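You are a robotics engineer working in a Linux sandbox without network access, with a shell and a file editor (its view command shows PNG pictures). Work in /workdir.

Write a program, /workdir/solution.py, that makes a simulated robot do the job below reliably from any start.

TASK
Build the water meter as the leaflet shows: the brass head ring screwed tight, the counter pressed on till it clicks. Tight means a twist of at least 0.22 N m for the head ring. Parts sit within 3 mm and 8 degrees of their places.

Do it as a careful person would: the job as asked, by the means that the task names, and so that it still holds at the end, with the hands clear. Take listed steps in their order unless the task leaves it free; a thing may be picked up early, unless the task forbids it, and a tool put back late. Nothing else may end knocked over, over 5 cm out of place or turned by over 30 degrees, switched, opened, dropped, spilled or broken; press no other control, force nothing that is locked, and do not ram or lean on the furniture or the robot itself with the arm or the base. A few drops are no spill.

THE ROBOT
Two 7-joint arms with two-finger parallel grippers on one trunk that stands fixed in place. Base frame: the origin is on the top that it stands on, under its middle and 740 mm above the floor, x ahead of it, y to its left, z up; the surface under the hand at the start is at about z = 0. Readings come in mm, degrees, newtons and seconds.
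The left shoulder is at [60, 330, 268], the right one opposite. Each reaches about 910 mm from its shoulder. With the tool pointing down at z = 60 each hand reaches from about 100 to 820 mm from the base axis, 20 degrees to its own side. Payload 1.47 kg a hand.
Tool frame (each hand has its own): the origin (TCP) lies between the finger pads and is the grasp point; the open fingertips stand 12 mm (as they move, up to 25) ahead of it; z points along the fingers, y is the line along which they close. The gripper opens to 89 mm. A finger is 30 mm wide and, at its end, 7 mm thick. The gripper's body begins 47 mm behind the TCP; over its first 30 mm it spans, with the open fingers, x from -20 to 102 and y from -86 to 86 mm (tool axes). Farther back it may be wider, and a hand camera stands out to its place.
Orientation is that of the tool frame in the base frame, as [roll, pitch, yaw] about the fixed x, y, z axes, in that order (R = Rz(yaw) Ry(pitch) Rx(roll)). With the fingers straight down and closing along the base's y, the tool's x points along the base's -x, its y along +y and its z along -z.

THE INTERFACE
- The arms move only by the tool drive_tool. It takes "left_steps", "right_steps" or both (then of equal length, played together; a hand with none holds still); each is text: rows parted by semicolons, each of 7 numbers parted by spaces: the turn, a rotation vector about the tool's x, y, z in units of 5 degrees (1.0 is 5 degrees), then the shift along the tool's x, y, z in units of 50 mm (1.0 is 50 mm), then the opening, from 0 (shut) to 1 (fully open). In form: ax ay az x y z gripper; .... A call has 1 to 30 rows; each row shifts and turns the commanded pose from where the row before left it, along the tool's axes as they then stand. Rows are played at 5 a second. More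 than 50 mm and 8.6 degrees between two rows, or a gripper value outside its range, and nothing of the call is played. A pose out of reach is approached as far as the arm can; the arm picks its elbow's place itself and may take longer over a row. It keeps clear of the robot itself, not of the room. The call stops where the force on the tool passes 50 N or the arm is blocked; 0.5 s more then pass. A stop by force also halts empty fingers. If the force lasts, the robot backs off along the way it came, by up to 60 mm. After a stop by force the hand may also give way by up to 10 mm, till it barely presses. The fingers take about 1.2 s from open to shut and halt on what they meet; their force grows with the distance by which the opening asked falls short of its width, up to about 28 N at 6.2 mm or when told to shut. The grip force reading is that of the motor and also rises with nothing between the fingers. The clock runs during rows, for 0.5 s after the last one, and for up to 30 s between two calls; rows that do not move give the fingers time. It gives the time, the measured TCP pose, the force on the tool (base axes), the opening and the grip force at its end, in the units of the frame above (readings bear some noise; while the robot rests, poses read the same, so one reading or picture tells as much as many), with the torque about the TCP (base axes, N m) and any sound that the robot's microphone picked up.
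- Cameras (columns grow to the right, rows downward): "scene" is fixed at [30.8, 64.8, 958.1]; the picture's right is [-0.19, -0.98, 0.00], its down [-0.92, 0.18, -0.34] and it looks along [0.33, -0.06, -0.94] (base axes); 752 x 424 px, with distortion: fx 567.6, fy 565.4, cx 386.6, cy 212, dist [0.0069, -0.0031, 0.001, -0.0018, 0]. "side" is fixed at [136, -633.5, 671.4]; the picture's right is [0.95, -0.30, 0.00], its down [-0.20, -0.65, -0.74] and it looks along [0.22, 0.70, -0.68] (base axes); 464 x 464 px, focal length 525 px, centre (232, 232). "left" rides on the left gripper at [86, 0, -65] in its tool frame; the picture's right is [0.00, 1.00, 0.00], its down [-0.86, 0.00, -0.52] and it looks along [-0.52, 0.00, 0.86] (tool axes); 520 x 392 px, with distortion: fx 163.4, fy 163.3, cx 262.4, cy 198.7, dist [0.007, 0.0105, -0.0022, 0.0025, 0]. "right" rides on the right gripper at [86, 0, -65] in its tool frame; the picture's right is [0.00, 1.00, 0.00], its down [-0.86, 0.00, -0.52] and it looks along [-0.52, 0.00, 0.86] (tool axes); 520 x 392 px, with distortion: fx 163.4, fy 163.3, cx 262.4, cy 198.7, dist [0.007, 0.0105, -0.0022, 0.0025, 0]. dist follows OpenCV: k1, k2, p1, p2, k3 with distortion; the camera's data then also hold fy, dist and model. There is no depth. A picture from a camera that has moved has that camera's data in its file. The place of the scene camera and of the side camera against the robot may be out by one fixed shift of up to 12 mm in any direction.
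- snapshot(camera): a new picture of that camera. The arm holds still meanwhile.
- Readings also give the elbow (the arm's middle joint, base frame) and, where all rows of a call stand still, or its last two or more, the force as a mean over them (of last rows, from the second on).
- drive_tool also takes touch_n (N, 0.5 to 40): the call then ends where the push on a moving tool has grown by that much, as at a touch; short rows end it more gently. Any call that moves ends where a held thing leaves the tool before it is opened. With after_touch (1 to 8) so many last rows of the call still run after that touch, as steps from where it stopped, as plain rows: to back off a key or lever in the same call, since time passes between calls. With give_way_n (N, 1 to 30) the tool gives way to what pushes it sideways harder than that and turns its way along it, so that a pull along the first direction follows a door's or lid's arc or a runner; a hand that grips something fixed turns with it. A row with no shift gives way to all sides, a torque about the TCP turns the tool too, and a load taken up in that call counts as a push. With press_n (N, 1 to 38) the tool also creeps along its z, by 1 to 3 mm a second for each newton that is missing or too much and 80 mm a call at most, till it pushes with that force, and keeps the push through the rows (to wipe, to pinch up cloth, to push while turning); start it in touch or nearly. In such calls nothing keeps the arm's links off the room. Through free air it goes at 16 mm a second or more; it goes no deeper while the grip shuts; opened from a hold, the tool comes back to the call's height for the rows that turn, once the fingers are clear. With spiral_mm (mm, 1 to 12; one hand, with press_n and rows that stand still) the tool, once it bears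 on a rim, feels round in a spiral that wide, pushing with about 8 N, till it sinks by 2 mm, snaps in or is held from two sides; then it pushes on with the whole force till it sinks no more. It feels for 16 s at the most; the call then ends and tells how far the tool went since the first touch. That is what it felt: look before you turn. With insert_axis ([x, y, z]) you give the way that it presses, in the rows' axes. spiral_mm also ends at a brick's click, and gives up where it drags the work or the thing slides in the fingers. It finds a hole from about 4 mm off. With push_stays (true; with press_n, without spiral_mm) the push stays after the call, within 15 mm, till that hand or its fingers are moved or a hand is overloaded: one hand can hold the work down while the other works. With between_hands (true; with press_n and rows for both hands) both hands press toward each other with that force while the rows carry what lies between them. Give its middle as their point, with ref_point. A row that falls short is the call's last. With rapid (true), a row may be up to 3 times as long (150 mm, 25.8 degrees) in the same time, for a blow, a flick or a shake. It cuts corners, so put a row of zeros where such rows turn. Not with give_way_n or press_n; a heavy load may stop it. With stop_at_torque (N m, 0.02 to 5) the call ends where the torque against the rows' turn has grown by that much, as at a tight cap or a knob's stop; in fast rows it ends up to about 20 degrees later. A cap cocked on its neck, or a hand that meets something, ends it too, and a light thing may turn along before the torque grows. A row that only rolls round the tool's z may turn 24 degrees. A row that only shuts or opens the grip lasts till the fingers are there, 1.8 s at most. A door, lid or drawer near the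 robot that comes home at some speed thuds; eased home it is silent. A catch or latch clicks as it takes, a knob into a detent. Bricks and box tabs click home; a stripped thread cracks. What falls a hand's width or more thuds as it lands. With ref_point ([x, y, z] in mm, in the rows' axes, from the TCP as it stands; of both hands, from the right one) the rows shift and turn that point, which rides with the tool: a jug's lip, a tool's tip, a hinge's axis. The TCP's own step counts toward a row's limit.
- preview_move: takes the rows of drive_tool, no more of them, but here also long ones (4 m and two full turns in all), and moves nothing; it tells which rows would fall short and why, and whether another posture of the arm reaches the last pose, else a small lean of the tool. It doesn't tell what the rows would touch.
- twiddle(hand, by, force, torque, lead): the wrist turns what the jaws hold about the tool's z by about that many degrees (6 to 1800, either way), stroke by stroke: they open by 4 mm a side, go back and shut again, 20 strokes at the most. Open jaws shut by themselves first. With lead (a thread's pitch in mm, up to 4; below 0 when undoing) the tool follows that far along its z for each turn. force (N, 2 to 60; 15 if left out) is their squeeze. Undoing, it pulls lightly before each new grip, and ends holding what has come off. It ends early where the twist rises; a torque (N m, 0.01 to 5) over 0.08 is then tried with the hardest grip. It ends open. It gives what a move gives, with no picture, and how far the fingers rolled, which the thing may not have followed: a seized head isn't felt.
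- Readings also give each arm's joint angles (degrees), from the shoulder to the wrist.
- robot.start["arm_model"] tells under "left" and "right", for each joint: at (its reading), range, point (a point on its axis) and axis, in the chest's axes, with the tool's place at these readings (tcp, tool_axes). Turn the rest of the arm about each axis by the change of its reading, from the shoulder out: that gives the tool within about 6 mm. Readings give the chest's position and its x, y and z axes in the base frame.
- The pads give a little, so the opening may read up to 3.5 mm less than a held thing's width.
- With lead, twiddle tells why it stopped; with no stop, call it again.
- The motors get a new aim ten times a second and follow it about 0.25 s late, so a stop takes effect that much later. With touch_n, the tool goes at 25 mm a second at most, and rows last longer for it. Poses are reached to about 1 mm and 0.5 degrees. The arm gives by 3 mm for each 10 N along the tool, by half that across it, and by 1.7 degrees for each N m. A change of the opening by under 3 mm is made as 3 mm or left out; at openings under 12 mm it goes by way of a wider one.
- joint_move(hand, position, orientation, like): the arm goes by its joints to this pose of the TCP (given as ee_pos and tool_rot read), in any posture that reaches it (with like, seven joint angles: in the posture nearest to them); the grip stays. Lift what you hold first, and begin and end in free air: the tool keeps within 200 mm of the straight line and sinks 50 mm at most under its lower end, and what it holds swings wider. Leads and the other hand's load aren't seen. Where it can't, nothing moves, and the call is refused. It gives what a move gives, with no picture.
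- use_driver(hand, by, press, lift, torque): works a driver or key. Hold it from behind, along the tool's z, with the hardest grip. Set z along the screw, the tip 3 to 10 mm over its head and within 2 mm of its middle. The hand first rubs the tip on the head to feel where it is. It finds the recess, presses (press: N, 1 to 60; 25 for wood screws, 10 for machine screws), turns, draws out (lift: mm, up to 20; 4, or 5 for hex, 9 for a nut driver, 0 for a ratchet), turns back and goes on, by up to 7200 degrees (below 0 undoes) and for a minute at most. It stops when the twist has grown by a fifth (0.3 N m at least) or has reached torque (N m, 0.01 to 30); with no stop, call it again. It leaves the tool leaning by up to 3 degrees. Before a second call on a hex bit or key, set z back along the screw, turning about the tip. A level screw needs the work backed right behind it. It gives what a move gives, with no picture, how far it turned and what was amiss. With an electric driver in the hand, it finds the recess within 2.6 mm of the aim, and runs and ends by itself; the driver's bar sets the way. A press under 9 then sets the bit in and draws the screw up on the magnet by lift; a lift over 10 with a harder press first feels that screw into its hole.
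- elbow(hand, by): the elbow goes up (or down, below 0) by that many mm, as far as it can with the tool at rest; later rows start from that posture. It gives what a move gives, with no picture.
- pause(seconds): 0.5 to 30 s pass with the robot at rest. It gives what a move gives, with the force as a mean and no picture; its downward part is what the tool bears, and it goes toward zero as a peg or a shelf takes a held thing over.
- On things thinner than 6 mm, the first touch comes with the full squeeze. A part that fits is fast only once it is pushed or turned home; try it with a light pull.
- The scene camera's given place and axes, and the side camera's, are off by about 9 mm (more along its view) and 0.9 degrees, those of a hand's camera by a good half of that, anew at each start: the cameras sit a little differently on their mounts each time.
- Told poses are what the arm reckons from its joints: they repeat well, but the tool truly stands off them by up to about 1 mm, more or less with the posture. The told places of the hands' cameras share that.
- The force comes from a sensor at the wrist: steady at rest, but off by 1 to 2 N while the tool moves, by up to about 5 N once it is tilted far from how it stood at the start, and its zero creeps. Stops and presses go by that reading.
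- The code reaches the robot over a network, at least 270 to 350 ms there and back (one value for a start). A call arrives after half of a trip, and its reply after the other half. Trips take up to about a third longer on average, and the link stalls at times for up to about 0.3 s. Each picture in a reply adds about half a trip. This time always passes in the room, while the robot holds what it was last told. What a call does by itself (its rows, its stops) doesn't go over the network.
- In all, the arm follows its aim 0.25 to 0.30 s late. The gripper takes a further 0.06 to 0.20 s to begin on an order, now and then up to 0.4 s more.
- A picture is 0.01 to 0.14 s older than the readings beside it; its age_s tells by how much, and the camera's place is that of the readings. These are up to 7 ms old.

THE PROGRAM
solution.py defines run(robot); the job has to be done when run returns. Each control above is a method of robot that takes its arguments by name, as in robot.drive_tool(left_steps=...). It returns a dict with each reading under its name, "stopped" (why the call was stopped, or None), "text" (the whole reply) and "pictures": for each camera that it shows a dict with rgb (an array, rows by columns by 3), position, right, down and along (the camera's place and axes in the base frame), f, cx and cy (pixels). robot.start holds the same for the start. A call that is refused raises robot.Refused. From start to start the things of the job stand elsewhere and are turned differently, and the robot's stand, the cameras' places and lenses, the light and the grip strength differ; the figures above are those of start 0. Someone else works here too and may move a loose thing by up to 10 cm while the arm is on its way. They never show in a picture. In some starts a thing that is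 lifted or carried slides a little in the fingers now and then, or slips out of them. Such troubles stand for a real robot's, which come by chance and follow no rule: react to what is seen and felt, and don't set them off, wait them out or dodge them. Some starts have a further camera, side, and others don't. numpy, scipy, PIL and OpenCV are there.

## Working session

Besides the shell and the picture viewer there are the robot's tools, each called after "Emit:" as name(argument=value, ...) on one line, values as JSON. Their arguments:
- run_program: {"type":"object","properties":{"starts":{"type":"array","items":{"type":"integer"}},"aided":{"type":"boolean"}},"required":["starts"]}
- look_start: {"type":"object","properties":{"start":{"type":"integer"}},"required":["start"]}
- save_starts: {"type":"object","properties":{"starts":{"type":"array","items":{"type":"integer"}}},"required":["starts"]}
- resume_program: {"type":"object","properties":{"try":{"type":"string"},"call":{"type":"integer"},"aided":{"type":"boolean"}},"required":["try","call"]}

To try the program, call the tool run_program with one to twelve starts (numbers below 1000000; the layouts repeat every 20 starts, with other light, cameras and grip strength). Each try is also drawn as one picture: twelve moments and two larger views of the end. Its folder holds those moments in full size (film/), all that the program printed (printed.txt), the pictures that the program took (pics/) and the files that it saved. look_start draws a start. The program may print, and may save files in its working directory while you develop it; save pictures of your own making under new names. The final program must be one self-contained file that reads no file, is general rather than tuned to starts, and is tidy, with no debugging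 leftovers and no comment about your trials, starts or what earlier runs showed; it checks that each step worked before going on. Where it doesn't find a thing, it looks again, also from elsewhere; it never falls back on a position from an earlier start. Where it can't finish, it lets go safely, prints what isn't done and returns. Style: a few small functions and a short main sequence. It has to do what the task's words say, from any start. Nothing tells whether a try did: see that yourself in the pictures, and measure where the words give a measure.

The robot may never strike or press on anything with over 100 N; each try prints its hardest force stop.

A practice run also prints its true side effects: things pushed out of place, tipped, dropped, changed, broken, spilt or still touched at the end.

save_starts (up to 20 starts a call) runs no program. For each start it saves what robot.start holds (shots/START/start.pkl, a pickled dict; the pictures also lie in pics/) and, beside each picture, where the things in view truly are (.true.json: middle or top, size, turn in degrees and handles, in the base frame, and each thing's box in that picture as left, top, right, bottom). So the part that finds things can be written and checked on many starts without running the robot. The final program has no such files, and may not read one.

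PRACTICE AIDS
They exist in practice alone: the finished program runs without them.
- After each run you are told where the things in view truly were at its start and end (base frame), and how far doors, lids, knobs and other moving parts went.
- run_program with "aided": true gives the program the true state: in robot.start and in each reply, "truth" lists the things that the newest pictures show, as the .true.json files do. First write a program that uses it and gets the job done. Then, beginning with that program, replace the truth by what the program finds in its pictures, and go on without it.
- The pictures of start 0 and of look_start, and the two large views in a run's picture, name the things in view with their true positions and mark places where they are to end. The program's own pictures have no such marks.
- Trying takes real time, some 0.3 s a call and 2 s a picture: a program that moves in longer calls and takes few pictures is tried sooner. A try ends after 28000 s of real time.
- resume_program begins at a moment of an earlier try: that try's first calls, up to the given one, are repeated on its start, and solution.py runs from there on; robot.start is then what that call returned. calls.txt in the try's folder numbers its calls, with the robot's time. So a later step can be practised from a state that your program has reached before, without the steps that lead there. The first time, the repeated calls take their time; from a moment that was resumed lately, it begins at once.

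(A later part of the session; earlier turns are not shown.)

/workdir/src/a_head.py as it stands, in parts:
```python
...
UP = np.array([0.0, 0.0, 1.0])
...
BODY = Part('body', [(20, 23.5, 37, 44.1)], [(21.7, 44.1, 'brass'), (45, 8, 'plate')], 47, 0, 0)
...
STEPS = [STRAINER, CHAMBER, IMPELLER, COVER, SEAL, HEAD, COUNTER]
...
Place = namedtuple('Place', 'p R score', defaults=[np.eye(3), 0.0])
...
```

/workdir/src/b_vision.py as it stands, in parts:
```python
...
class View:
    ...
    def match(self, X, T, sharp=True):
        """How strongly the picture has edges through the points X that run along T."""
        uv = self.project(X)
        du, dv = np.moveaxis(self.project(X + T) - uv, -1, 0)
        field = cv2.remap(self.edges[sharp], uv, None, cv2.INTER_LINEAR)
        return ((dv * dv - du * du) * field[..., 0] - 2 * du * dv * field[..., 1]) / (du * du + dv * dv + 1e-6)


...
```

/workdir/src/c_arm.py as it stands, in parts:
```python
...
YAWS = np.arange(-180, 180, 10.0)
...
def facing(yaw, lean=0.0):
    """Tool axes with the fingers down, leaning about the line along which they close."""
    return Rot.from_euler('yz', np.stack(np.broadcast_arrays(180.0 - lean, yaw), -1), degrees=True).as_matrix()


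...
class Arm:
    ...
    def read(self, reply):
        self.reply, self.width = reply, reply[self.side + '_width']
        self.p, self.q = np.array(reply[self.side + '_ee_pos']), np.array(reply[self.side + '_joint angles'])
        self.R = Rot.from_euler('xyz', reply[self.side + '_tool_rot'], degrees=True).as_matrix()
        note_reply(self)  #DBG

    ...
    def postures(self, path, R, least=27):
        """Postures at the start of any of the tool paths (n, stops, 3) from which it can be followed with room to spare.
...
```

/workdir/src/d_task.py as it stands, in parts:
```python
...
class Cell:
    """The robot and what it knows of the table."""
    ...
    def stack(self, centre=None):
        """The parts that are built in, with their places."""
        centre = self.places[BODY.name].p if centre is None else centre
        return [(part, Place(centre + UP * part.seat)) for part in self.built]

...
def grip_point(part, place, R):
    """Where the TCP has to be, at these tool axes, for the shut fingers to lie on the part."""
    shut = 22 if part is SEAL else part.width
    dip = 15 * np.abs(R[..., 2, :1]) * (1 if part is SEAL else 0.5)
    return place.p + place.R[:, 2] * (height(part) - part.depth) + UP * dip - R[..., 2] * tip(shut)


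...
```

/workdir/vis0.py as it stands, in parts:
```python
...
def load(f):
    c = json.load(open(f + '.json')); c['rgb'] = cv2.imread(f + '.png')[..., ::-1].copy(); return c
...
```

```bash
cd /workdir && cat src/c_arm.py src/d_task.py src/e_debug.py dbg.py lab.py
```

```text
# ---------------------------------------------------------------- moving

# Capsules (link, from, to, radius) round an arm whose joints stand at zero, from its shoulder, and round the trunk.
LINKS = [
    (0, (0, 0, -240), (0, 0, -120), 48), (1, (0, -10, -90), (0, -15, 0), 46),
    (2, (0, 20, 0), (0, 88, 0), 46), (2, (0, 88, 0), (0, 88, 130), 44), (2, (0, 88, 130), (0, 0, 135), 46),
    (2, (0, 0, 135), (0, 0, 200), 48), (3, (0, 0, 200), (52, 35, 293), 48), (3, (52, 35, 293), (52, -70, 293), 48),
    (4, (52, -70, 293), (-25, -65, 360), 46), (4, (-25, -65, 360), (-25, 0, 380), 44),
    (4, (-25, 0, 380), (-25, 0, 490), 42), (5, (-25, 0, 490), (-25, -65, 570), 34),
    (5, (-25, -65, 570), (-25, -60, 635), 36), (6, (-25, -60, 635), (-25, 20, 635), 42),
    (6, (-25, 20, 635), (-101, 0, 625), 42), (6, (-101, 0, 625), (-101, 0, 750), 42)]
TRUNK = [((0, 0, 10), (0, 0, 60), 47), ((62, 0, 95), (-70, 0, 95), 30), ((-5, 0, 110), (-195, 0, 700), 16),
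         ((-140, -40, 770), (-140, 40, 770), 90), ((-10, 330, 25), (-20, 330, 25), 28), ((-10, -330, 25), (-20, -330, 25), 28)]
JOINT_WEIGHT = np.array([1.0, 1.0, 0.8, 0.8, 0.5, 0.5, 0.3])
YAWS = np.arange(-180, 180, 10.0)


def beads(a, b, radius):
    count = int(np.ceil(np.linalg.norm(np.subtract(a, b)) / radius)) + 1
    return np.c_[np.linspace(a, b, count), np.full(count, radius)]


def hand_balls(opening):
    y = opening / 2
    half = np.array([(0, y + 5, 10, 12), (0, y + 12, -18, 17), (0, y + 24, -50, 19), (0, 24, -92, 38)])
    return np.vstack([half, half * [1, -1, 1, 1], (92, 0, -72, 26), (60, 0, -100, 14)])


def facing(yaw, lean=0.0):
    """Tool axes with the fingers down, leaning about the line along which they close."""
    return Rot.from_euler('yz', np.stack(np.broadcast_arrays(180.0 - lean, yaw), -1), degrees=True).as_matrix()


def gaps(A, ra, B, rb):
    """The least distance between two sets of balls, for each posture."""
    squares = (A * A).sum(-1)[..., None] + (B * B).sum(-1)[..., None, :] - 2 * A @ np.swapaxes(B, -1, -2)
    return (np.sqrt(np.maximum(squares, 0)) - ra[:, None] - rb).min((1, 2))


class Chain:
    """Kinematics and rough shape of an arm, for many postures at once."""

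    def __init__(self, model, chest):
        self.at, (self.low, self.high) = np.array(model['at']), np.array(model['range']).T
        self.points, self.tcp = np.add(model['point'], chest), np.add(model['tcp'], chest)
        self.axes = model['axis'] / np.linalg.norm(model['axis'], axis=1, keepdims=True)
        self.tool = Rot.from_matrix(np.transpose(model['tool_axes'])).as_matrix()
        (R,), (t,) = self.frames(np.zeros((1, 7)))
        balls = [(k, ball) for k, *capsule in LINKS for ball in beads(*capsule)]
        mirror = [1, -np.sign(self.points[0, 1]), 1]
        self.balls = np.array([[*(ball[:3] * mirror + self.points[0] - t[k]) @ R[k], ball[3]] for k, ball in balls])
        self.link = np.array([k for k, _ in balls] + [7] * len(hand_balls(0)))

    def frames(self, q):
        R, t = np.tile(np.eye(3), (len(q), 8, 1, 1)), np.zeros((len(q), 8, 3))
        angle, K = np.radians(q - self.at)[..., None, None], np.cross(np.eye(3), self.axes[:, None])
        turn = np.eye(3) + np.sin(angle) * K + (1 - np.cos(angle)) * (K @ K)
        for i in range(7):
            R[:, i + 1] = R[:, i] @ turn[:, i]
            t[:, i + 1] = t[:, i] + (R[:, i] - R[:, i + 1]) @ self.points[i]
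        return R, t

    def forward(self, q):
        R, t = self.frames(np.atleast_2d(q))
        return R[:, 7] @ self.tcp + t[:, 7], R[:, 7] @ self.tool

    def inverse(self, p, axes, q, rounds=30):
        """Postures near q that reach the poses, and which of them do."""
        low, high = self.low + 9, self.high - 9
        for k in range(rounds + 1):
            R, t = self.frames(q)
            tcp = R[:, 7] @ self.tcp + t[:, 7]
            error = np.c_[(p - tcp) / 300, Rot.from_matrix(axes @ (R[:, 7] @ self.tool).transpose(0, 2, 1)).as_rotvec()]
            if k == rounds:
                return q, np.abs(error).max(1) < 1e-3
            A = np.einsum('nkij,kj->nki', R[:, :7], self.axes)
            P = np.einsum('nkij,kj->nki', R[:, :7], self.points) + t[:, :7]
            J = np.concatenate([np.cross(A, tcp[:, None] - P) / 300, A], 2)
            for _ in range(2):
                step = (J @ np.linalg.solve(J.transpose(0, 2, 1) @ J + 1e-3 * np.eye(6), error[..., None]))[..., 0]
                J[((q <= low) & (step < 0)) | ((q >= high) & (step > 0))] = 0
            step *= np.minimum(1, 0.5 / (np.abs(step).max(1, keepdims=True) + 1e-9))
            q = np.clip(q + np.degrees(step), low, high)

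    def shape(self, q, opening):
        R, t = self.frames(np.atleast_2d(q))
        hand = hand_balls(opening)
        balls = np.r_[self.balls, np.c_[hand[:, :3] @ self.tool.T + self.tcp, hand[:, 3]]]
        return np.einsum('nkij,kj->nki', R[:, self.link], balls[:, :3]) + t[:, self.link], balls[:, 3]


class Arm:
    def __init__(self, cell, side):
        self.cell, self.robot, self.side = cell, cell.robot, side
        self.chain = Chain(self.robot.start['arm_model'][side], self.robot.start['chest position'])
        self.outward = np.sign(self.chain.points[0, 1])
        self.mount, self.tint, self.grip = np.zeros(6), (0, 0), OPEN
        self.read(self.robot.start)
        self.aim = self.p, self.R

    def read(self, reply):
        self.reply, self.width = reply, reply[self.side + '_width']
        self.p, self.q = np.array(reply[self.side + '_ee_pos']), np.array(reply[self.side + '_joint angles'])
        self.R = Rot.from_euler('xyz', reply[self.side + '_tool_rot'], degrees=True).as_matrix()
        note_reply(self)  #DBG

    def drive(self, rows, **options):
        """Plays rows of turn and shift at the present grip; tells why they were stopped."""
        for i in range(0, len(rows), 30):
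            text = '; '.join(' '.join(f'{v:.5f}' for v in (*row, self.grip / OPEN)) for row in rows[i:i + 30])
            self.read(self.robot.drive_tool(**{self.side + '_steps': text}, **options))
            if self.reply['stopped']:
                self.aim = self.p, self.R
                return self.reply['stopped']

    def go(self, p, R=None, step=25.0, **options):
        """Moves in a straight line; tells whether the tool got there."""
        (start, axes), R = self.aim, self.aim[1] if R is None else R
        turn = Rot.from_matrix(axes.T @ R).as_rotvec(degrees=True)
        n = int(np.ceil(max(1, np.linalg.norm(p - start) / step, np.linalg.norm(turn) / 6)))
        rows = [[*turn / n / 5, *(p - start) @ axes @ turned(turn * i / n) / n / 50] for i in range(n)]
        there = not self.drive(rows, **options) and np.linalg.norm(self.p - p) < 3
        self.aim = (p, R) if there else (self.p, self.R)
        return there

    def shift(self, by, **options):
        return self.go(self.aim[0] + by, **options)

    def rise(self, level):
        if self.aim[0][2] < level:
            self.shift(UP * (level - self.aim[0][2]), step=15)

        self.grip = min(opening, OPEN)
        self.drive([[0] * 6])

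    def picture(self):
        self.read(self.robot.pause(seconds=0.5))
        reply = self.robot.snapshot(camera=self.side)
        note_truth(reply)  #DBG
        return reply['pictures'][self.side]

    def look(self):
        picture = self.picture()
        note_picture(self, picture)  #DBG
        return View(picture, self.width, self.mount, self.tint)

    def room(self, q):
        """How far each posture keeps from the robot itself, the table, the leaflet and the things on the table."""
        other, cell = self.cell.other(self), self.cell
        (Y,), ry = other.chain.shape(other.q, other.width)
        (X, r), k = self.chain.shape(q, self.width), self.chain.link
        pairs = [(k >= 5, k <= 2), (k == 7, (k == 3) | (k == 4)), ((k == 3) | (k == 4), k == 0)]
        bulk, things = (k > 1) & (r > 18), cell.obstacles()
        return np.min([*[gaps(X[:, a], r[a], X[:, b], r[b]) for a, b in pairs],
                       gaps(X[:, k > 1], r[k > 1], np.r_[cell.trunk[:, :3], Y], np.r_[cell.trunk[:, 3], ry]),
                       gaps(X[:, bulk], r[bulk], things[:, :3], things[:, 3]) + 22,
                       (X[..., 2] - r)[:, bulk].min(1) + 10,
                       ((cell.front - X[..., 0] + 0.58 * np.minimum(X[..., 2], 330)) * 0.86 - r).min(1) + 20,
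                       (700 - np.abs(X[..., 1]) - r).min(1)], 0)

    def postures(self, path, R, least=27):
        """Postures at the start of any of the tool paths (n, stops, 3) from which it can be followed with room to spare.
        Gives them with the number of their path and a price that grows as the room shrinks."""
        k = np.repeat(np.arange(len(R)), max(30, 200 // len(R)))
        q = rng.uniform(self.chain.low, self.chain.high, (len(k), 7))
        q[::4] = self.q + rng.normal(0, 20, q[::4].shape)
        room = np.full(len(k), 45.0)
        for stop in reversed(range(path.shape[1])):
            if len(k):
                q, reached = self.chain.inverse(path[k, stop], R[k], q)
                room = np.minimum(room, self.room(q)) * reached
                q, k, room = q[room > least], k[room > least], room[room > least]
        return q, k, -10 * room

    def route(self, goals, price, floor, ceiling, tilt, least):
        """The cheapest clear way to one of the goal postures, on a roadmap that is checked only where it is used."""
        def clear(q):
            p, R = self.chain.forward(q)
            return (self.room(q) > least) & (p[:, 2] > floor) & (p[:, 2] < ceiling) & (-R[:, 2, 2] > np.cos(np.radians(tilt)))
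        n, least = 900, min(least, self.room(self.q[None])[0] - 3)
        mix = rng.uniform(0, 1, (n, 1))
        seeds = self.q * mix + goals[rng.integers(len(goals), size=n)] * (1 - mix) + rng.normal(0, 60, (n, 7)) * rng.random((n, 1))
        p, R = self.chain.forward(seeds)
        p[:, 2] = rng.uniform(floor + 20, min(ceiling - 20, floor + 200), n)
        yaw = np.degrees(np.arctan2(R[:, 1, 1], R[:, 0, 1])) - 90
        q, reached = self.chain.inverse(p, facing(yaw, rng.uniform(-10, 20, n)), seeds, 15)
        nodes, ends = np.r_[self.q[None], goals, q[reached & clear(q)]], slice(1, len(goals) + 1)
        D = cdist(nodes * JOINT_WEIGHT, nodes * JOINT_WEIGHT)
        cost = np.where(D <= np.sort(D, 1)[:, min(20, len(D) - 1), None], 15 + D + D * D / 400, 0)
        cost[0, ends], checked = 15 + D[0, ends], set()
        for _ in range(400):
            total, before = dijkstra(csr_matrix(cost), directed=False, indices=0, return_predecessors=True)
            way = [1 + np.argmin(total[ends] + price)]
            if np.isinf(total[way[0]]):
                return None
            while way[0]:
                way.insert(0, before[way[0]])
            for a, b in set(zip(way, way[1:])) - checked:
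                if clear(np.linspace(nodes[a], nodes[b], int(D[a, b] / 3) + 3)[1:-1]).all():
                    checked.add((a, b))
                else:
                    cost[a, b] = cost[b, a] = 0
            if set(zip(way, way[1:])) <= checked:
                return nodes[way], way[-1] - 1

    def follow(self, way):
        for a, b in zip(way, way[1:]):
            for q in np.linspace(a, b, int(np.abs((b - a) * JOINT_WEIGHT).max() / 45) + 2)[1:]:
                (p,), (R,) = self.chain.forward(q)
                try:
                    self.read(self.robot.joint_move(
                        hand=self.side, position=p.tolist(), like=q.tolist(),
                        orientation=Rot.from_matrix(R).as_euler('xyz', degrees=True).tolist()))
                except self.robot.Refused as refusal:
                    log('refused', refusal, q.round(), self.room(q[None]))  #DBG
                    return False
                self.aim = (self.p, self.R) if self.reply['stopped'] else (p, R)
                if self.reply['stopped']:
                    return False
        return True

    def travel(self, goals, price, floor=125, tilt=80):
        """Goes to one of the goal postures with the TCP above the floor; gives its number."""
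        if not len(goals):
            raise Stuck('a place is out of reach')
        self.rise(floor + 5)
        best = np.argsort(np.linalg.norm((goals - self.q) * JOINT_WEIGHT, axis=1) + price)[:150]
        floor = min(floor, self.p[2] - 3, self.chain.forward(goals[best])[0][:, 2].min() - 3)
        for k, least in enumerate((26, 28, 36, 45, 24, 30)):
            plan = self.route(goals[best], price[best], floor, max(floor + 140, self.p[2] + 40) + 90 * k, tilt + 15 * k, least)
            if plan is None: log('no route', k)  #DBG
            if plan and self.follow(plan[0]):
                return best[plan[1]]
        raise Stuck('the arm finds no way')

    def visit(self, p, yaws=YAWS, leans=(0, 12, 24), **options):
        """Brings the fingers to point at p from there, at any of the yaws."""
        for lean in leans:
            R = facing(np.array(yaws, float), lean)
            q, _, price = self.postures((p - R[:, :, 2] * [p[2], p[2], 0])[:, None], R)
            if len(q):
                break
        self.travel(q, price, **options)


# ---------------------------------------------------------------- the job

SURVEY = [(300, 320, 180), (300, 80, 90), (220, 150, 180), (260, 430, 180)]
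SURE = 0.9


class Cell:
    """The robot and what it knows of the table."""

    def __init__(self, robot):
        self.robot, self.trunk = robot, np.vstack([beads(*capsule) for capsule in TRUNK])
        self.arms = [Arm(self, 'left'), Arm(self, 'right')]
        self.front, self.built, self.places, self.views = 410, [BODY], {}, []

    def other(self, arm):
        return self.arms[arm is self.arms[0]]

    def stack(self, centre=None):
        """The parts that are built in, with their places."""
        centre = self.places[BODY.name].p if centre is None else centre
        return [(part, Place(centre + UP * part.seat)) for part in self.built]

    def top(self):
        return max(part.seat + height(part) for part in self.built)

    def obstacles(self):
        balls = [(0, 0, 0, 1)] + [(*self.places[part.name].p[:2], 25, 30) for part in STEPS[len(self.built):] if part.name in self.places]
        return np.array(balls + [(*place.p[:2], self.top() - 20, 30) for name, place in self.places.items() if name == BODY.name])

    def free_arm(self, p):
        """The arm on that side of the body, with the other one out of its way."""
        arm = self.arms[int(p[1] < (self.places[BODY.name].p[1] if BODY.name in self.places else 0))]
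        park(self.other(arm))
        return arm


def park(arm):
    spot = np.array([290, 490 * arm.outward, 270])
    if np.linalg.norm(arm.p - spot) > 20:
        arm.visit(spot, [90, 135, 180, 225, 270])


def survey(cell, nudge=0):
    """Looks over the whole table with both hands, and sets their cameras' mounts from the fingers."""
    cell.views = []
    for arm in cell.arms:
        park(cell.other(arm))
        arm.set_grip(OPEN)
        pictures = []
        for x, y, yaw in SURVEY:
            arm.visit(np.array([x, y * arm.outward, 200]), [yaw * arm.outward + nudge + d for d in (-10, 0, 10)])
            pictures.append(arm.picture())
        arm.mount = np.median([find_mount(View(picture, arm.width)) for picture in pictures], 0)
        arm.tint = grey_point(pictures)
        cell.views += [View(picture, arm.width, arm.mount, arm.tint) for picture in pictures]
        log('mount', arm.side, arm.mount, arm.tint)  #DBG


def best(places):
    return max(places, key=lambda place: place.score, default=Place(np.zeros(3)))


def set_up(cell):
    for arm in cell.arms:
        arm.go(np.array([min(arm.p[0], 380), arm.p[1], max(arm.p[2], 280)]))
    survey(cell)
    for part in [BODY] + STEPS:
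        cell.places[part.name] = best([place for view in cell.views for place in sightings(view, part)])
        compare('survey', part, cell.places[part.name])  #DBG
    body = cell.places[BODY.name]
    cell.places[BODY.name] = body._replace(p=body.p * [1, 1, 0])
    cell.front = max(body.p[0] + 135, *[place.p[0] + 35 for place in cell.places.values()])


def find(cell, part):
    """Brings a hand over the loose part; gives that arm, its view and the part's place."""
    for attempt in range(3):
        guesses = [cell.places[part.name]] if attempt == 0 else []
        if attempt:
            survey(cell, 35 * (attempt - 1))
            guesses = sorted((place for view in cell.views for place in sightings(view, part)), key=lambda g: -g.score)[:3]
        for guess in guesses:
            arm = cell.free_arm(guess.p)
            arm.visit(guess.p * [1, 1, 0] + UP * 135)
            view = arm.look()
            place = best(sightings(view, part, cell.stack(), [guess.p]))
            compare('find', part, place, [view])  #DBG
            if place.score > SURE:
                cell.places[part.name] = place
                return arm, view, place
    raise Stuck(f'the {part.name} is not to be found')


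def clutter(view, part, place, opening):
    """For each yaw, how much the picture shows (a rim, a neighbour) where the fingers would come down."""
    y = opening / 2 + np.array([-1, 2, 5, 8, 11])
    feet = np.array([(x, side * v, 0) for side in (1, -1) for v in y for x in np.arange(-18, 19, 3)])
    X = feet @ facing(YAWS).transpose(0, 2, 1) + place.p + UP * max(6, height(part) - part.depth)
    return np.linalg.norm(view.sample(view.edges[0], X), axis=-1).mean(1)


def grip_point(part, place, R):
    """Where the TCP has to be, at these tool axes, for the shut fingers to lie on the part."""
    shut = 22 if part is SEAL else part.width
    dip = 15 * np.abs(R[..., 2, :1]) * (1 if part is SEAL else 0.5)
    return place.p + place.R[:, 2] * (height(part) - part.depth) + UP * dip - R[..., 2] * tip(shut)


def approach(cell, arm, view, part, place):
    """Chooses how to take the part and goes to a pose above and beside it; gives the tool's axes."""
    opening = part.width + (9 if part is SEAL else 16)
    arm.set_grip(opening)
    crowded = clutter(view, part, place, opening)
    aside = np.array([250, 150 * arm.outward, 0]) - place.p * [1, 1, 0] + 0.1
    aside *= 55 / np.linalg.norm(aside)
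    options = []
    for lean in (0, 6, -6, 12, -12, 18, -18, 25):
        R = facing(YAWS, lean)
        p = grip_point(part, place, R)
        q, k, price = arm.postures(np.stack([p + aside + UP * 62, p + UP * 50, p], 1), R)
        options.append((q, R[k], price + 1500 * crowded[k] + 25 * abs(lean)))
        if len(k) and crowded[k].min() < crowded.min() + 0.05:
            break
    q, R, price = map(np.concatenate, zip(*options))
    chosen = arm.travel(q, price, floor=115)
    log('approach', arm.side, 'lean', lean, 'clutter', crowded.min(), crowded.max(), 'price', price[chosen], R[chosen][:, 2], 'room', arm.room(arm.q[None]))  #DBG
    return R[chosen]


def measure(views, part, place, others):
    """The place of a loose part from two pictures; it is taken to be level unless a tilt fits clearly better."""
    level = fit(views, part, Place(place.p), [3, 3, 4, 0, 0], others)
    tilted = fit(views, part, level, [1.5, 1.5, 1.5, 6, 6], others)
    compare('level', part, level, views); compare('tilted', part, tilted)  #DBG
    return tilted if tilted.score > 1.15 * level.score else level


def pick(cell, part):
    """Takes the part; gives the arm and the part's place in the tool's frame."""
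    arm, view, place = find(cell, part)
    R = approach(cell, arm, view, part, place)
    views = [arm.look()]
    arm.go(grip_point(part, place, R) + UP * 50, R)
    views.append(arm.look())
    place = measure(views, part, place, cell.stack())
    if min(fit([view], part, place, [0.7, 0.7, 0, 0, 0], cell.stack()).score for view in views) < SURE:
        raise Stuck(f'the {part.name} has moved')
    goal = grip_point(part, place, R) + arm.aim[0] - views[1].tcp
    arm.go(goal + UP * 35)
    if not arm.go(goal, step=4, touch_n=4):
        raise Stuck(f'the fingers met something on the way to the {part.name}')
    view = arm.look()
    there = fit([view], part, place, [2, 2, 0, 0, 0], cell.stack())
    compare('between', part, there, [view])  #DBG
    if there.score < SURE or np.linalg.norm(there.p - place.p) > 4:
        raise Stuck(f'the {part.name} has moved')
    arm.set_grip(0)
    arm.set_grip(0)
    held = Place((there.p - view.tcp) @ view.tool * [1, 0, 1], view.tool.T @ there.R)
    arm.shift(UP * (max(cell.top(), 55) + 15 - place.p[2]), step=10)
    return arm, held


def in_hand(arm, view, part, held):
    """Checks that the part is still held, and follows it if it has slid; gives its place in the tool's frame."""
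    if part is SEAL:
        if not 12 < arm.width < 35:
            raise Stuck(f'the {part.name} slipped out')
        return held
    if abs(arm.width - part.width) > 4.5:
        raise Stuck(f'the {part.name} slipped out')
    before = Place(view.tcp + view.tool @ held.p, view.tool @ held.R)
    same = fit([view], part, before, [0.7, 0.4, 0, 0, 0], axes=view.tool)
    slid = fit([view], part, before, [3, 0.4, 3, 0, 7], axes=view.tool)
    compare('same', part, same, [view]); compare('slid', part, slid, [view])  #DBG
    now = slid if slid.score > 1.15 * same.score else same
    return Place((now.p - view.tcp) @ view.tool, view.tool.T @ now.R, now.score)


def stack_centre(cell, view):
    """Where the axis of what is built so far stands."""
    def refine(centre, reach):
        stack = cell.stack(centre)
        scores = [(scorer(view, part, place, stack[:i] + stack[i + 1:]), place) for i, (part, place) in enumerate(stack)
                  if part in cell.built[-3:] and part is not IMPELLER]
        step, score = climb(lambda d, sharp: np.mean([s(place.p + d, np.tile(place.R, (len(d), 1, 1)), sharp)
                                                      for s, place in scores], 0), [reach, reach, 0])
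        return Place(centre + step, score=score)
    centre = refine(cell.places[BODY.name].p, 3)
    compare('stack', BODY, centre, [view], cell)  #DBG
    cell.places[BODY.name] = centre
    return centre.p


def insert(cell, arm, part, held):
    """Carries the part over the stack, lines it up by sight and lowers it till it touches."""
    lean = np.degrees(np.arctan2(-held.R[0, 2], -held.R[2, 2]))
    R = facing(YAWS, lean)
    over = cell.places[BODY.name].p + UP * (cell.top() + 15) - R @ held.p
    path = np.stack([over - R[:, :, 0] * [40, 40, 0], over, over - UP * (cell.top() + 15 - part.seat)], 1)
    q, k, price = arm.postures(path, R)
    arm.travel(q, price, floor=over[0, 2] - 8, tilt=35)
    view = arm.look()
    held = in_hand(arm, view, part, held)
    foot = view.tcp + view.tool @ held.p
    arm.shift(stack_centre(cell, view) + UP * (cell.top() + 5) - foot)
    view = arm.look()
    in_hand(arm, view, part, held)
    foot = view.tcp + view.tool @ held.p
    goal = cell.top() if part is SEAL else part.seat
    arm.shift(UP * (goal - 2 - foot[2]), step=2, touch_n=1.5 if part is SEAL else 4)
    reached = (arm.p + arm.R @ held.p)[2]
    log('inserted', part.name, 'foot', reached.round(1), 'seat', goal)  #DBG
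    return reached


def release(cell, arm, part):
    arm.set_grip(part.width + 12)
    arm.rise(cell.top() + 70)


def tighten(cell, arm):
    R = facing(YAWS)
    p = cell.places[BODY.name].p + UP * (HEAD.seat + height(HEAD) - 17 - tip(HEAD.width))
    q, k, price = arm.postures(np.tile([p + UP * 50, p], (len(R), 1, 1)), R)
    k = k[arm.travel(q, price + np.abs(q[:, 6]), floor=110)]
    view = arm.look()
    ring = fit([view], HEAD, Place(cell.places[BODY.name].p + UP * 41), [2, 2, 0, 0, 0])
    compare('ring', HEAD, ring, [view])  #DBG
    arm.shift(ring.p * [1, 1, 0] + UP * p[2] - view.tcp, step=4, touch_n=4)
    arm.read(cell.robot.twiddle(hand=arm.side, by=1500, force=20, torque=0.35, lead=1.25))
    arm.aim = arm.p, arm.R


def build(cell, part):
    arm, held = pick(cell, part)
    held = in_hand(arm, arm.look(), part, held)
    reached = insert(cell, arm, part, held)
    if part is COUNTER:
        arm.drive([[0] * 6] * 8, press_n=25)
        arm.shift(UP * 6)
    release(cell, arm, part)
    if part is HEAD:
        tighten(cell, arm)
        release(cell, arm, part)
    view = arm.look()
    seated = fit([view], part, Place(cell.places[BODY.name].p + UP * part.seat), [0.5, 0.5, 4, 0, 0], cell.stack())
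    compare('seated', part, seated, [view])  #DBG
    cell.built.append(part)


def run(robot):
    cell = Cell(robot)
    set_up(cell)
    for part in STEPS:
        for attempt in range(3):
            try:
                build(cell, part)
                break
            except Stuck as trouble:
                log('STUCK', trouble)  #DBG
                for arm in cell.arms:
                    arm.rise(130)
        else:
            return
    for arm in cell.arms:
        park(arm)
import pickle, time
np.set_printoptions(suppress=True, precision=2, linewidth=200)
TRUTH, SHOTS, CALLS = {}, [], [0]
def log(*a):
    with open('log.txt', 'a') as f: print(*a, file=f)
def note_reply(arm):
    r = arm.reply; CALLS[0] += 1
    ex = {k: r[k] for k in ('stopped', 'heard', 'fingers rolled', 'strokes') if r.get(k)}
    if ex: log('   *', r.get('clock'), arm.side, arm.p.round(1), 'w', arm.width, 'F', r[arm.side + '_ft_force'], str(ex)[:260])
def note_truth(reply):
    TRUTH.clear(); TRUTH.update({t['name']: t for t in reply.get('truth', [])})
def note_picture(arm, picture):
    SHOTS.append(dict(pic=picture, w=arm.width, mount=arm.mount, tint=arm.tint, truth=dict(TRUTH), side=arm.side, aim=arm.aim))
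    pickle.dump(SHOTS[-1], open(f'v{len(SHOTS):03d}.pkl', 'wb')); SHOTS[-1] = None
def compare(tag, part, place, views=(), cell=None):
    t = TRUTH.get('water meter body' if part is BODY else part.name)
    mid = place.p + place.R[:, 2] * (22 if part is BODY else height(part) / 2)
    txt = f"err {(mid - t['centre']).round(1)} true tilt {t['tilt']}" if t else ''
    log(f'v{len(SHOTS):03d} {tag:8s}{part.name[:9]:10s} q {place.score:.2f} p {place.p.round(1)} tilt {np.degrees(np.arccos(min(1, place.R[2, 2]))):.1f}', txt)
    for i, v in enumerate(views):
        cv2.imwrite(f'o{len(SHOTS):03d}_{tag}{i}.jpg', overlay(v, part, place, half=90, zoom=1.5))
def overlay(v, part, place, others=(), half=60, zoom=2, gamma=.6):
    E = outline(part, (v.eye - place.p) @ place.R); X = E[:, :3] @ place.R.T + place.p
    X = X[in_sight(v, X, [(part, place), *others])]
    im = (255 * (np.clip(v.rgb, 0, 255) / 255) ** gamma).astype(np.uint8)[..., ::-1].copy()
    cv2.drawContours(im, cv2.findContours(np.uint8(v.free), cv2.RETR_LIST, cv2.CHAIN_APPROX_SIMPLE)[0], -1, (0, 255, 0), 1)
    c = np.clip(v.project(place.p + place.R[:, 2] * height(part) / 2), 0, [1039, 783]).astype(int)
    im = cv2.copyMakeBorder(im, half, half, half, half, 0)[c[1]:c[1] + 2 * half, c[0]:c[0] + 2 * half]
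    im = cv2.resize(im, None, fx=zoom, fy=zoom, interpolation=cv2.INTER_CUBIC)
    for u, w in (v.project(X) - c + half + 0.5) * zoom - 0.5: im[int(np.clip(round(w), 0, len(im) - 1)), int(np.clip(round(u), 0, len(im) - 1))] = (255, 0, 255)
    cv2.putText(im, f'{part.name[:6]} {place.score:.1f} {place.p.round().astype(int)}', (2, 12), 0, .4, (0, 255, 255), 1)
    return im
import pickle,time,sys,glob
exec(''.join(open(f).read() for f in ('src/a_head.py','src/b_vision.py','src/c_arm.py','src/d_task.py','dbg.py')))
from mont import mont
np.set_printoptions(suppress=True,precision=2,linewidth=200)
def shot(run,n):
    d=pickle.load(open(glob.glob(f'runs/{run}*/v{n:03d}.pkl')[0],'rb')); v=View(d['pic'],d['w'],d['mount'],d['tint']); v.truth=d['truth']; return v
def true(v,part):
    t=v.truth['water meter body' if part is BODY else part.name]; return Place(np.array([*t['centre'][:2],t['foot_top_z'][0]],float))
def bgr(v): return np.uint8(np.clip(v.rgb,0,255))[...,::-1].copy()
```

Emit:
resume_program(try="runs/030_start11", call=58, aided=true)

```text
start 11: the program ran to its end; ended at 210 s after 64 calls; force stops 0; side effects: wm basket is still touched; picture: runs/031_start11/film.png
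truly, at the start (base frame, mm): water meter body middle [290.0, 9.0, 22.0], turned -165.0 degrees; strainer basket middle [250.0, 194.0, 22.0], turned 69.0 degrees; measuring chamber middle [345.0, 324.0, 26.0], turned -100.0 degrees; impeller middle [204.0, 234.0, 29.0], turned -10.0 degrees; chamber cover middle [329.0, 180.0, 18.0], turned -94.0 degrees; sealing ring middle [240.0, -321.0, 9.0], turned -76.0 degrees; head ring middle [385.0, -365.0, 22.0], turned 18.0 degrees; counter middle [363.0, -234.0, 17.0], turned -63.0 degrees; water meter leaflet middle [579.0, 24.0, 133.0], turned -90.0 degrees; meter insert tray middle [293.0, 238.0, 6.0], turned -94.0 degrees; meter head tray middle [302.0, -296.0, 6.0], turned -78.0 degrees
truly, at the end (base frame, mm): water meter body middle [290.0, 9.0, 22.0], turned -165.0 degrees; strainer basket middle [290.0, 8.0, 67.0], turned 50.0 degrees; measuring chamber middle [345.0, 324.0, 26.0], turned -100.0 degrees; impeller middle [204.0, 234.0, 29.0], turned -10.0 degrees; chamber cover middle [329.0, 180.0, 18.0], turned -94.0 degrees; sealing ring middle [240.0, -321.0, 9.0], turned -76.0 degrees; head ring middle [385.0, -365.0, 22.0], turned 18.0 degrees; counter middle [363.0, -234.0, 17.0], turned -63.0 degrees; meter insert tray middle [293.0, 238.0, 6.0], turned -94.0 degrees; water meter leaflet middle [579.0, 24.0, 133.0], turned -90.0 degrees; meter head tray middle [302.0, -296.0, 6.0], turned -78.0 degrees
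```

```bash
cd /workdir && ls runs | tail -3 && cat runs/031_start11/log.txt
```

```text
030_start11
030_start2
031_start11
start [290.7   9.6  99.3] [ 0.64 -0.77 -0.  ] 36.4
   true 0 [291.0, 8.0, 66.0] 0 tcp [290.7   9.6  99.2]
   * 107.8 left [289.1  11.6  92.1] w 36.4 F [0.6, -1.6, 0.1] {'stopped': "stopped in row 6 (left hand): the force on the tool changed by as much as was asked; the commanded pose now lies on the row's line, as far along as the tool got"}
x -3.5 down 7.2 [0.6, -1.6, 0.1]
   * 112.1 left [288.7  11.4  92.1] w 36.4 F [0.2, -0.6, 0.0] {'stopped': "stopped in row 6 (left hand): the force on the tool changed by as much as was asked; the commanded pose now lies on the row's line, as far along as the tool got"}
x -2.5 down 7.2 [0.2, -0.6, 0.0]
   * 118.8 left [289.5  11.1  69.8] w 36.4 F [0.2, -0.1, 0.2] {'stopped': "stopped in row 16 (left hand): the force on the tool changed by as much as was asked; the commanded pose now lies on the row's line, as far along as the tool got"}
x -1.5 down 29.5 [0.2, -0.1, 0.2]
   * 126.2 left [289.9  10.2  69.7] w 36.4 F [-0.3, -0.2, 0.4] {'stopped': "stopped in row 16 (left hand): the force on the tool changed by as much as was asked; the commanded pose now lies on the row's line, as far along as the tool got"}
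x -0.5 down 29.6 [-0.3, -0.2, 0.4]
   * 131.1 left [291.6   9.1  93.4] w 36.4 F [-0.2, 0.0, 0.0] {'stopped': "stopped in row 5 (left hand): the force on the tool changed by as much as was asked; the commanded pose now lies on the row's line, as far along as the tool got"}
x 0.5 down 5.9 [-0.2, 0.0, 0.0]
   * 135.2 left [291.8   8.3  93.6] w 36.4 F [-0.2, -0.1, 0.4] {'stopped': "stopped in row 5 (left hand): the force on the tool changed by as much as was asked; the commanded pose now lies on the row's line, as far along as the tool got"}
x 1.5 down 5.7 [-0.2, -0.1, 0.4]
   * 139.4 left [291.8   7.7  93.4] w 36.4 F [-0.1, 0.1, 0.2] {'stopped': "stopped in row 5 (left hand): the force on the tool changed by as much as was asked; the commanded pose now lies on the row's line, as far along as the tool got"}
x 2.5 down 5.9 [-0.1, 0.1, 0.2]
   * 143.5 left [293.3  12.   93.5] w 36.4 F [-0.4, 0.4, 0.4] {'stopped': "stopped in row 5 (left hand): the force on the tool changed by as much as was asked; the commanded pose now lies on the row's line, as far along as the tool got"}
y -3.5 down 5.8 [-0.4, 0.4, 0.4]
   * 147.7 left [292.4  11.3  93.6] w 36.4 F [-0.2, 0.0, 0.3] {'stopped': "stopped in row 5 (left hand): the force on the tool changed by as much as was asked; the commanded pose now lies on the row's line, as far along as the tool got"}
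y -2.5 down 5.7 [-0.2, 0.0, 0.3]
   * 151.8 left [292.3  10.5  93.5] w 36.4 F [-0.1, -0.1, 0.2] {'stopped': "stopped in row 5 (left hand): the force on the tool changed by as much as was asked; the commanded pose now lies on the row's line, as far along as the tool got"}
y -1.5 down 5.8 [-0.1, -0.1, 0.2]
   * 156.0 left [291.   10.5  92.5] w 36.4 F [-0.4, 0.3, -0.1] {'stopped': "stopped in row 5 (left hand): the force on the tool changed by as much as was asked; the commanded pose now lies on the row's line, as far along as the tool got"}
y -0.5 down 6.8 [-0.4, 0.3, -0.1]
   * 160.2 left [290.5   9.3  92.7] w 36.4 F [-0.3, 0.4, -0.3] {'stopped': "stopped in row 5 (left hand): the force on the tool changed by as much as was asked; the commanded pose now lies on the row's line, as far along as the tool got"}
y 0.5 down 6.6 [-0.3, 0.4, -0.3]
   * 164.4 left [289.8   7.8  93.3] w 36.4 F [-0.2, 0.0, 0.5] {'stopped': "stopped in row 5 (left hand): the force on the tool changed by as much as was asked; the commanded pose now lies on the row's line, as far along as the tool got"}
y 1.5 down 6.0 [-0.2, 0.0, 0.5]
   * 168.6 left [288.9   8.   93.2] w 36.4 F [0.1, 0.2, 0.1] {'stopped': "stopped in row 5 (left hand): the force on the tool changed by as much as was asked; the commanded pose now lies on the row's line, as far along as the tool got"}
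y 2.5 down 6.1 [0.1, 0.2, 0.1]
   true 1 [289.0, 7.0, 66.0] 0 tcp [288.5   8.2  99.1]
   * 174.5 left [291.    8.6  93.3] w 36.4 F [-0.5, -0.1, 0.1] {'stopped': "stopped in row 5 (left hand): the force on the tool changed by as much as was asked; the commanded pose now lies on the row's line, as far along as the tool got"}
x 2 down 6.0
   * 179.9 left [289.1  10.9  69.4] w 36.4 F [0.0, 0.2, 0.2] {'stopped': 'stopped in row 3 (left hand): it sank and bears again, or is held from two sides; the commanded pose is now the measured one'}
spiral [ -2.02   0.39 -29.9 ] h: 88.9 | right_gripper_force: 0.0 | right_joint angles: [32.5, -62.9, -43.3, 140.6, -37.7, 93.7, 6.8] | right_elbow: [-126.1, -490.9, 435.0] | left joints allow a turn about the tool's z of: [180.0, -170.0] | the left tool went since the first touch: [-1.8, 2.2, -23.7] | chest position: [-0.1, 0.0, 267.9] | chest axes: [[1.0, 0.0, 0.0], [0.0, 1.0, 0.0], [0.0, 0.0, 1.0]] | stopped in row 3 (left hand): it sank and bears again, or is held from two sides; the commanded pose is now the measured one ['the left tool went since the first touch', 'chest position', 'chest axes', 'stopped in row 3 (left hand)', 'truth', 'pictures']
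   true s [290.0, 9.0, 37.0] 0 tcp [289.2  10.7  69.5]
   * 186.7 left [288.3   7.3  93.4] w 36.4 F [-0.2, -0.2, 0.1] {'stopped': "stopped in row 5 (left hand): the force on the tool changed by as much as was asked; the commanded pose now lies on the row's line, as far along as the tool got"}
y 3 down 5.9
   * 193.8 left [289.5  10.6  69.5] w 35.9 F [-0.3, 0.3, 0.8] {'stopped': 'stopped in row 3 (left hand): it sank and bears again, or is held from two sides; the commanded pose is now the measured one'}
spiral [ -1.54   0.28 -29.8 ] th: 88.9 | right_gripper_force: 0.1 | right_joint angles: [32.5, -62.9, -43.3, 140.6, -37.7, 93.7, 6.8] | right_elbow: [-126.1, -490.9, 435.0] | left joints allow a turn about the tool's z of: [180.0, -170.0] | the left tool went since the first touch: [0.8, 3.5, -23.9] | chest position: [-0.1, 0.0, 267.9] | chest axes: [[1.0, 0.0, 0.0], [0.0, 1.0, 0.0], [0.0, 0.0, 1.0]] | stopped in row 3 (left hand): it sank and bears again, or is held from two sides; the commanded pose is now the measured one ['the left tool went since the first touch', 'chest position', 'chest axes', 'stopped in row 3 (left hand)', 'truth', 'pictures']
   true s [290.0, 9.0, 37.0] 0 tcp [289.7  10.4  69.5]
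   * 200.9 left [288.3  12.1  92.5] w 35.9 F [1.1, -1.1, 0.2] {'stopped': "stopped in row 7 (left hand): the force on the tool changed by as much as was asked; the commanded pose now lies on the row's line, as far along as the tool got"}
x -4.5 down 6.8
   * 205.8 left [289.   10.   69.3] w 35.9 F [-0.4, 0.1, 0.3] {'stopped': 'stopped in row 3 (left hand): it sank and bears again, or is held from two sides; the commanded pose is now the measured one'}
spiral [ -1.4    1.05 -30.  ] h: 88.9 | right_gripper_force: 0.1 | right_joint angles: [32.5, -62.9, -43.3, 140.6, -37.7, 93.7, 6.8] | right_elbow: [-126.1, -490.9, 435.0] | left joints allow a turn about the tool's z of: [180.0, -170.0] | the left tool went since the first touch: [0.6, -1.6, -22.6] | chest position: [-0.1, 0.0, 267.9] | chest axes: [[1.0, 0.0, 0.0], [0.0, 1.0, 0.0], [0.0, 0.0, 1.0]] | stopped in row 3 (left hand): it sank and bears again, or is held from two sides; the commanded pose is now the measured one ['the left tool went since the first touch', 'chest position', 'chest axes', 'stopped in row 3 (left hand)', 'truth', 'pictures']
   true s [290.0, 9.0, 37.0] 0 tcp [289.1   9.9  69.3]
```

```bash
cd /workdir && head -c 3500 tmp/layouts.txt; ls; ls shots/4 shots/4/pics
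```

```text
--- 0
   chamber cover          [359, 323, 18] [36, 36, 26] 143 0 5 
   counter                [327, -329, 17] [43, 43, 24] 171 0 5 
   head ring              [335, -249, 22] [55, 55, 34] -118 0 5 
   impeller               [259, 354, 24] [25, 22, 47] 165 0 0 
   measuring chamber      [401, 205, 26] [31, 31, 41] 39 0 5 
   meter head tray        [362, -283, 6] [240, 210, 11] -97 0 0 
   meter insert tray      [320, 220, 6] [240, 210, 11] -90 0 0 
   sealing ring           [150, -196, 4] [47, 47, 8] -16 0 0 
   strainer basket        [168, 192, 17] [37, 37, 33] -122 0 0 
   water meter body       [340, -20, 22] [170, 110, 44] -6 0 0 
   water meter leaflet    [607, 82, 133] [420, 193, 265] -87 0 0 
--- 1
   chamber cover          [411, 353, 13] [36, 36, 26] 132 0 0 
   counter                [377, -123, 17] [43, 43, 24] 27 0 5 
   head ring              [299, -141, 22] [55, 55, 34] 161 0 5 
   impeller               [182, 406, 29] [25, 22, 47] 47 0 5 
   measuring chamber      [290, 374, 26] [31, 31, 41] -134 0 5 
   meter head tray        [289, -55, 6] [240, 210, 11] -81 0 0 
   meter insert tray      [270, 470, 6] [240, 210, 11] -90 0 0 
   sealing ring           [220, 9, 9] [47, 47, 8] 20 0 5 
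   strainer basket        [62, 460, 17] [37, 37, 33] -57 0 0 
   water meter body       [256, 232, 22] [170, 110, 44] 167 0 0 
   water meter leaflet    [562, 254, 133] [420, 193, 265] -93 0 0 
--- 2
   chamber cover          [409, 134, 18] [36, 36, 26] -121 0 5 
   counter                [343, -245, 17] [43, 43, 24] -22 0 5 
   head ring              [382, -360, 22] [55, 55, 34] -116 0 5 
   impeller               [91, 98, 24] [25, 22, 47] 140 0 0 
   measuring chamber      [317, 77, 26] [31, 31, 41] -71 0 5 
   meter head tray        [313, -318, 6] [240, 210, 11] -96 0 0 
   meter insert tray      [320, 170, 6] [240, 210, 11] -90 0 0 
   sealing ring           [271, -258, 9] [47, 47, 8] -96 0 5 
   strainer basket        [271, 210, 22] [37, 37, 33] 70 0 5 
   water meter body       [267, -64, 22] [170, 110, 44] 94 0 0 
   water meter leaflet    [578, 21, 133] [420, 193, 265] -85 0 0 
--- 3
   chamber cover          [393, 5, 18] [36, 36, 26] -138 0 5 
   counter                [294, -438, 17] [43, 43, 24] -49 0 5 
   head ring              [375, -395, 22] [55, 55, 34] -26 0 5 
   impeller               [119, 46, 24] [25, 22, 47] -71 0 0 
   measuring chamber      [340, 121, 26] [31, 31, 41] -20 0 5 
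   meter head tray        [313, -386, 6] [240, 210, 11] -91 0 0 
   meter insert tray      [325, 107, 6] [240, 210, 11] -88 0 0 
   sealing ring           [255, -316, 9] [47, 47, 8] -55 0 5 
   strainer basket        [279, 51, 22] [37, 37, 33] -88 0 5 
   water meter body       [353, -117, 22] [170, 110, 44] -163 0 0 
   water meter leaflet    [615, -216, 133] [420, 193, 265] -88 0 0 
--- 4
   chamber cover          [300, 124, 18] [36, 36, 26] -112 0 5 
   counter                [253, -361, 17] [43, 43, 24] 31 0 5 
   head ring              [333, -210, 22] [55, 55, 34] 38 0 5 
   impeller               [-20, 202, 24] [25, 22, 47] 165 0 0 
   measuring chamber      [275, 214, 26] [31, 31, 41] -22 0 5 
   meter head tray        [280, -281, 6] [240, 210, 11] -91 0 0 
   meter insert tray      [245, 213, 6] [240, 210, 11] -89 0 0 
   sealing ring           [36, -222, 4] [47, 47, 8] 47 0 0 
   strainer basket        [181, 300, 22] [37, 37, 33] 56 0 5 
   water meter body       [267, -13, 22] [170, 110, 44] -165 0 0 
   water meter leaflet    [513, -85, __pycache__
build.sh
dbg.py
exp.py
kin.py
lab.py
lib0.py
m.py
mont.py
motion.py
pics
plan.py
runs
shots
solution.py
src
start0
surv.py
t1.py
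t2.py
t3.py
t4.py
t5.py
t6.py
t7.py
t8.py
t9.py
ta.py
tb.py
tc.py
td.py
te.py
tf.py
tmp
vis0.py
vis1.py
x1.py
shots/4:
pics
start.pkl

shots/4/pics:
000_left.json
000_left.png
000_left.true.json
000_right.json
000_right.png
000_right.true.json
000_scene.json
000_scene.png
000_scene.true.json
000_side.json
000_side.png
000_side.true.json
```

```bash
cd /workdir && cat > tg.py <<'EOF'
exec(open('lab.py').read())
import re
log=print
def note_reply(a): pass
lay={}; 
for l in open('tmp/layouts.txt'):
    if l.startswith('---'): s=int(l.split()[1]); lay[s]={}
    else:
        m=re.match(r'\s+(.*?)\s+\[(.*?)\] \[(.*?)\] (\S+) (\S+) (\S+)',l)
        if m: lay[s][m[1]]=np.array([*map(float,m[2].split(',')[:2]),float(m[6])])
class Rb: pass
for s in range(20):
    rb=Rb(); rb.start=pickle.load(open(f'shots/{s}/start.pkl','rb'))
    cell=Cell(rb); L=lay[s]
    for part in STEPS: cell.places[part.name]=Place(L[part.name])
    cell.places[BODY.name]=Place(L['water meter body']); cell.front=max(L['water meter body'][0]+135,*[p.p[0]+35 for p in cell.places.values()])
    for arm in cell.arms:
        R=facing(np.array([90,135,180,225,270.])); q,k,pr=arm.postures(np.tile([290,490*arm.outward,270.],(5,1,1)),R)
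        arm.q=q[np.argmin(pr+np.linalg.norm(q-arm.q,axis=1))]
    out=[]
    for part in STEPS:
        place=cell.places[part.name]; res=[]
        for arm in cell.arms:
            for lean in (0,6,-6,12,-12,18,-18,25,None):
                if lean is None: res.append((None,0)); break
                R=facing(YAWS,lean); p=grip_point(part,place,R)
                q,k,pr=arm.postures(np.stack([p+UP*50,p],1),R)
                if len(k): res.append((lean,len(set(k)))); break
        near=int(place.p[1]<cell.places[BODY.name].p[1])
        if res[near][0]!=0 or res[near][1]<18: out.append(f'{part.name[:8]} {place.p} near{near}={res[near]} far={res[1-near]}')
    print(s,'; '.join(out))
EOF
python tg.py
```

```text
0 
1 strainer [ 62. 460.   0.] near0=(0, 8) far=(None, 0); impeller [182. 406.   5.] near0=(0, 10) far=(18, 1); chamber  [411. 353.   0.] near0=(0, 7) far=(12, 2)
2 impeller [91. 98.  0.] near0=(0, 8) far=(0, 8); chamber  [409. 134.   5.] near0=(0, 9) far=(0, 9)
3 impeller [119.  46.   0.] near0=(0, 1) far=(0, 1)
4 strainer [181. 300.   5.] near0=(0, 2) far=(0, 5); impeller [-20. 202.   0.] near0=(0, 16) far=(25, 1); sealing  [  36. -222.    0.] near1=(6, 2) far=(None, 0)
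5 strainer [129. 239.   0.] near0=(6, 3) far=(12, 5); sealing  [ 161. -328.    5.] near1=(12, 4) far=(12, 4)
6 strainer [ 38. 195.   0.] near0=(0, 7) far=(18, 1); chamber  [337. 213.   5.] near0=(0, 9) far=(0, 9); sealing  [  34. -219.    0.] near1=(6, 2) far=(25, 4)
7 chamber  [421. 189.   5.] near0=(0, 9) far=(0, 9)
8 
9 strainer [ 81. 108.   0.] near0=(0, 8) far=(0, 8); impeller [173.  37.   5.] near0=(0, 15) far=(0, 15); sealing  [  56. -421.    0.] near1=(18, 5) far=(None, 0)
10 strainer [112.  89.   0.] near0=(0, 9) far=(0, 9); chamber  [430.  51.   5.] near0=(0, 9) far=(0, 9); sealing  [ 162. -324.    0.] near1=(12, 4) far=(12, 5)
11 head rin [ 385. -365.    5.] near1=(0, 9) far=(12, 1)
12 chamber  [412.  52.   5.] near0=(0, 9) far=(0, 9); sealing  [ 145. -434.    0.] near1=(0, 9) far=(None, 0)
13 sealing  [  93. -230.    0.] near1=(12, 5) far=(18, 2)
14 strainer [49. 81.  0.] near0=(6, 2) far=(6, 2); sealing  [ 184. -364.    5.] near1=(0, 6) far=(12, 1)
15 strainer [103. 179.   0.] near0=(0, 16) far=(18, 8); sealing  [ 144. -231.    0.] near1=(0, 5) far=(6, 5)
16 chamber  [376. 144.   5.] near0=(0, 9) far=(0, 9); sealing  [ 199. -326.    5.] near1=(0, 12) far=(0, 12)
17 impeller [106. 216.   0.] near0=(0, 1) far=(12, 7)
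18 strainer [ 94. 116.   0.] near0=(0, 11) far=(0, 11); chamber  [385.  39.   0.] near0=(0, 7) far=(0, 7)
19 strainer [164. 310.   5.] near0=(6, 1) far=(6, 3); impeller [178. 231.   5.] near0=(0, 16) far=(0, 17); sealing  [  76. -188.    0.] near1=(0, 12) far=(0, 15)
```

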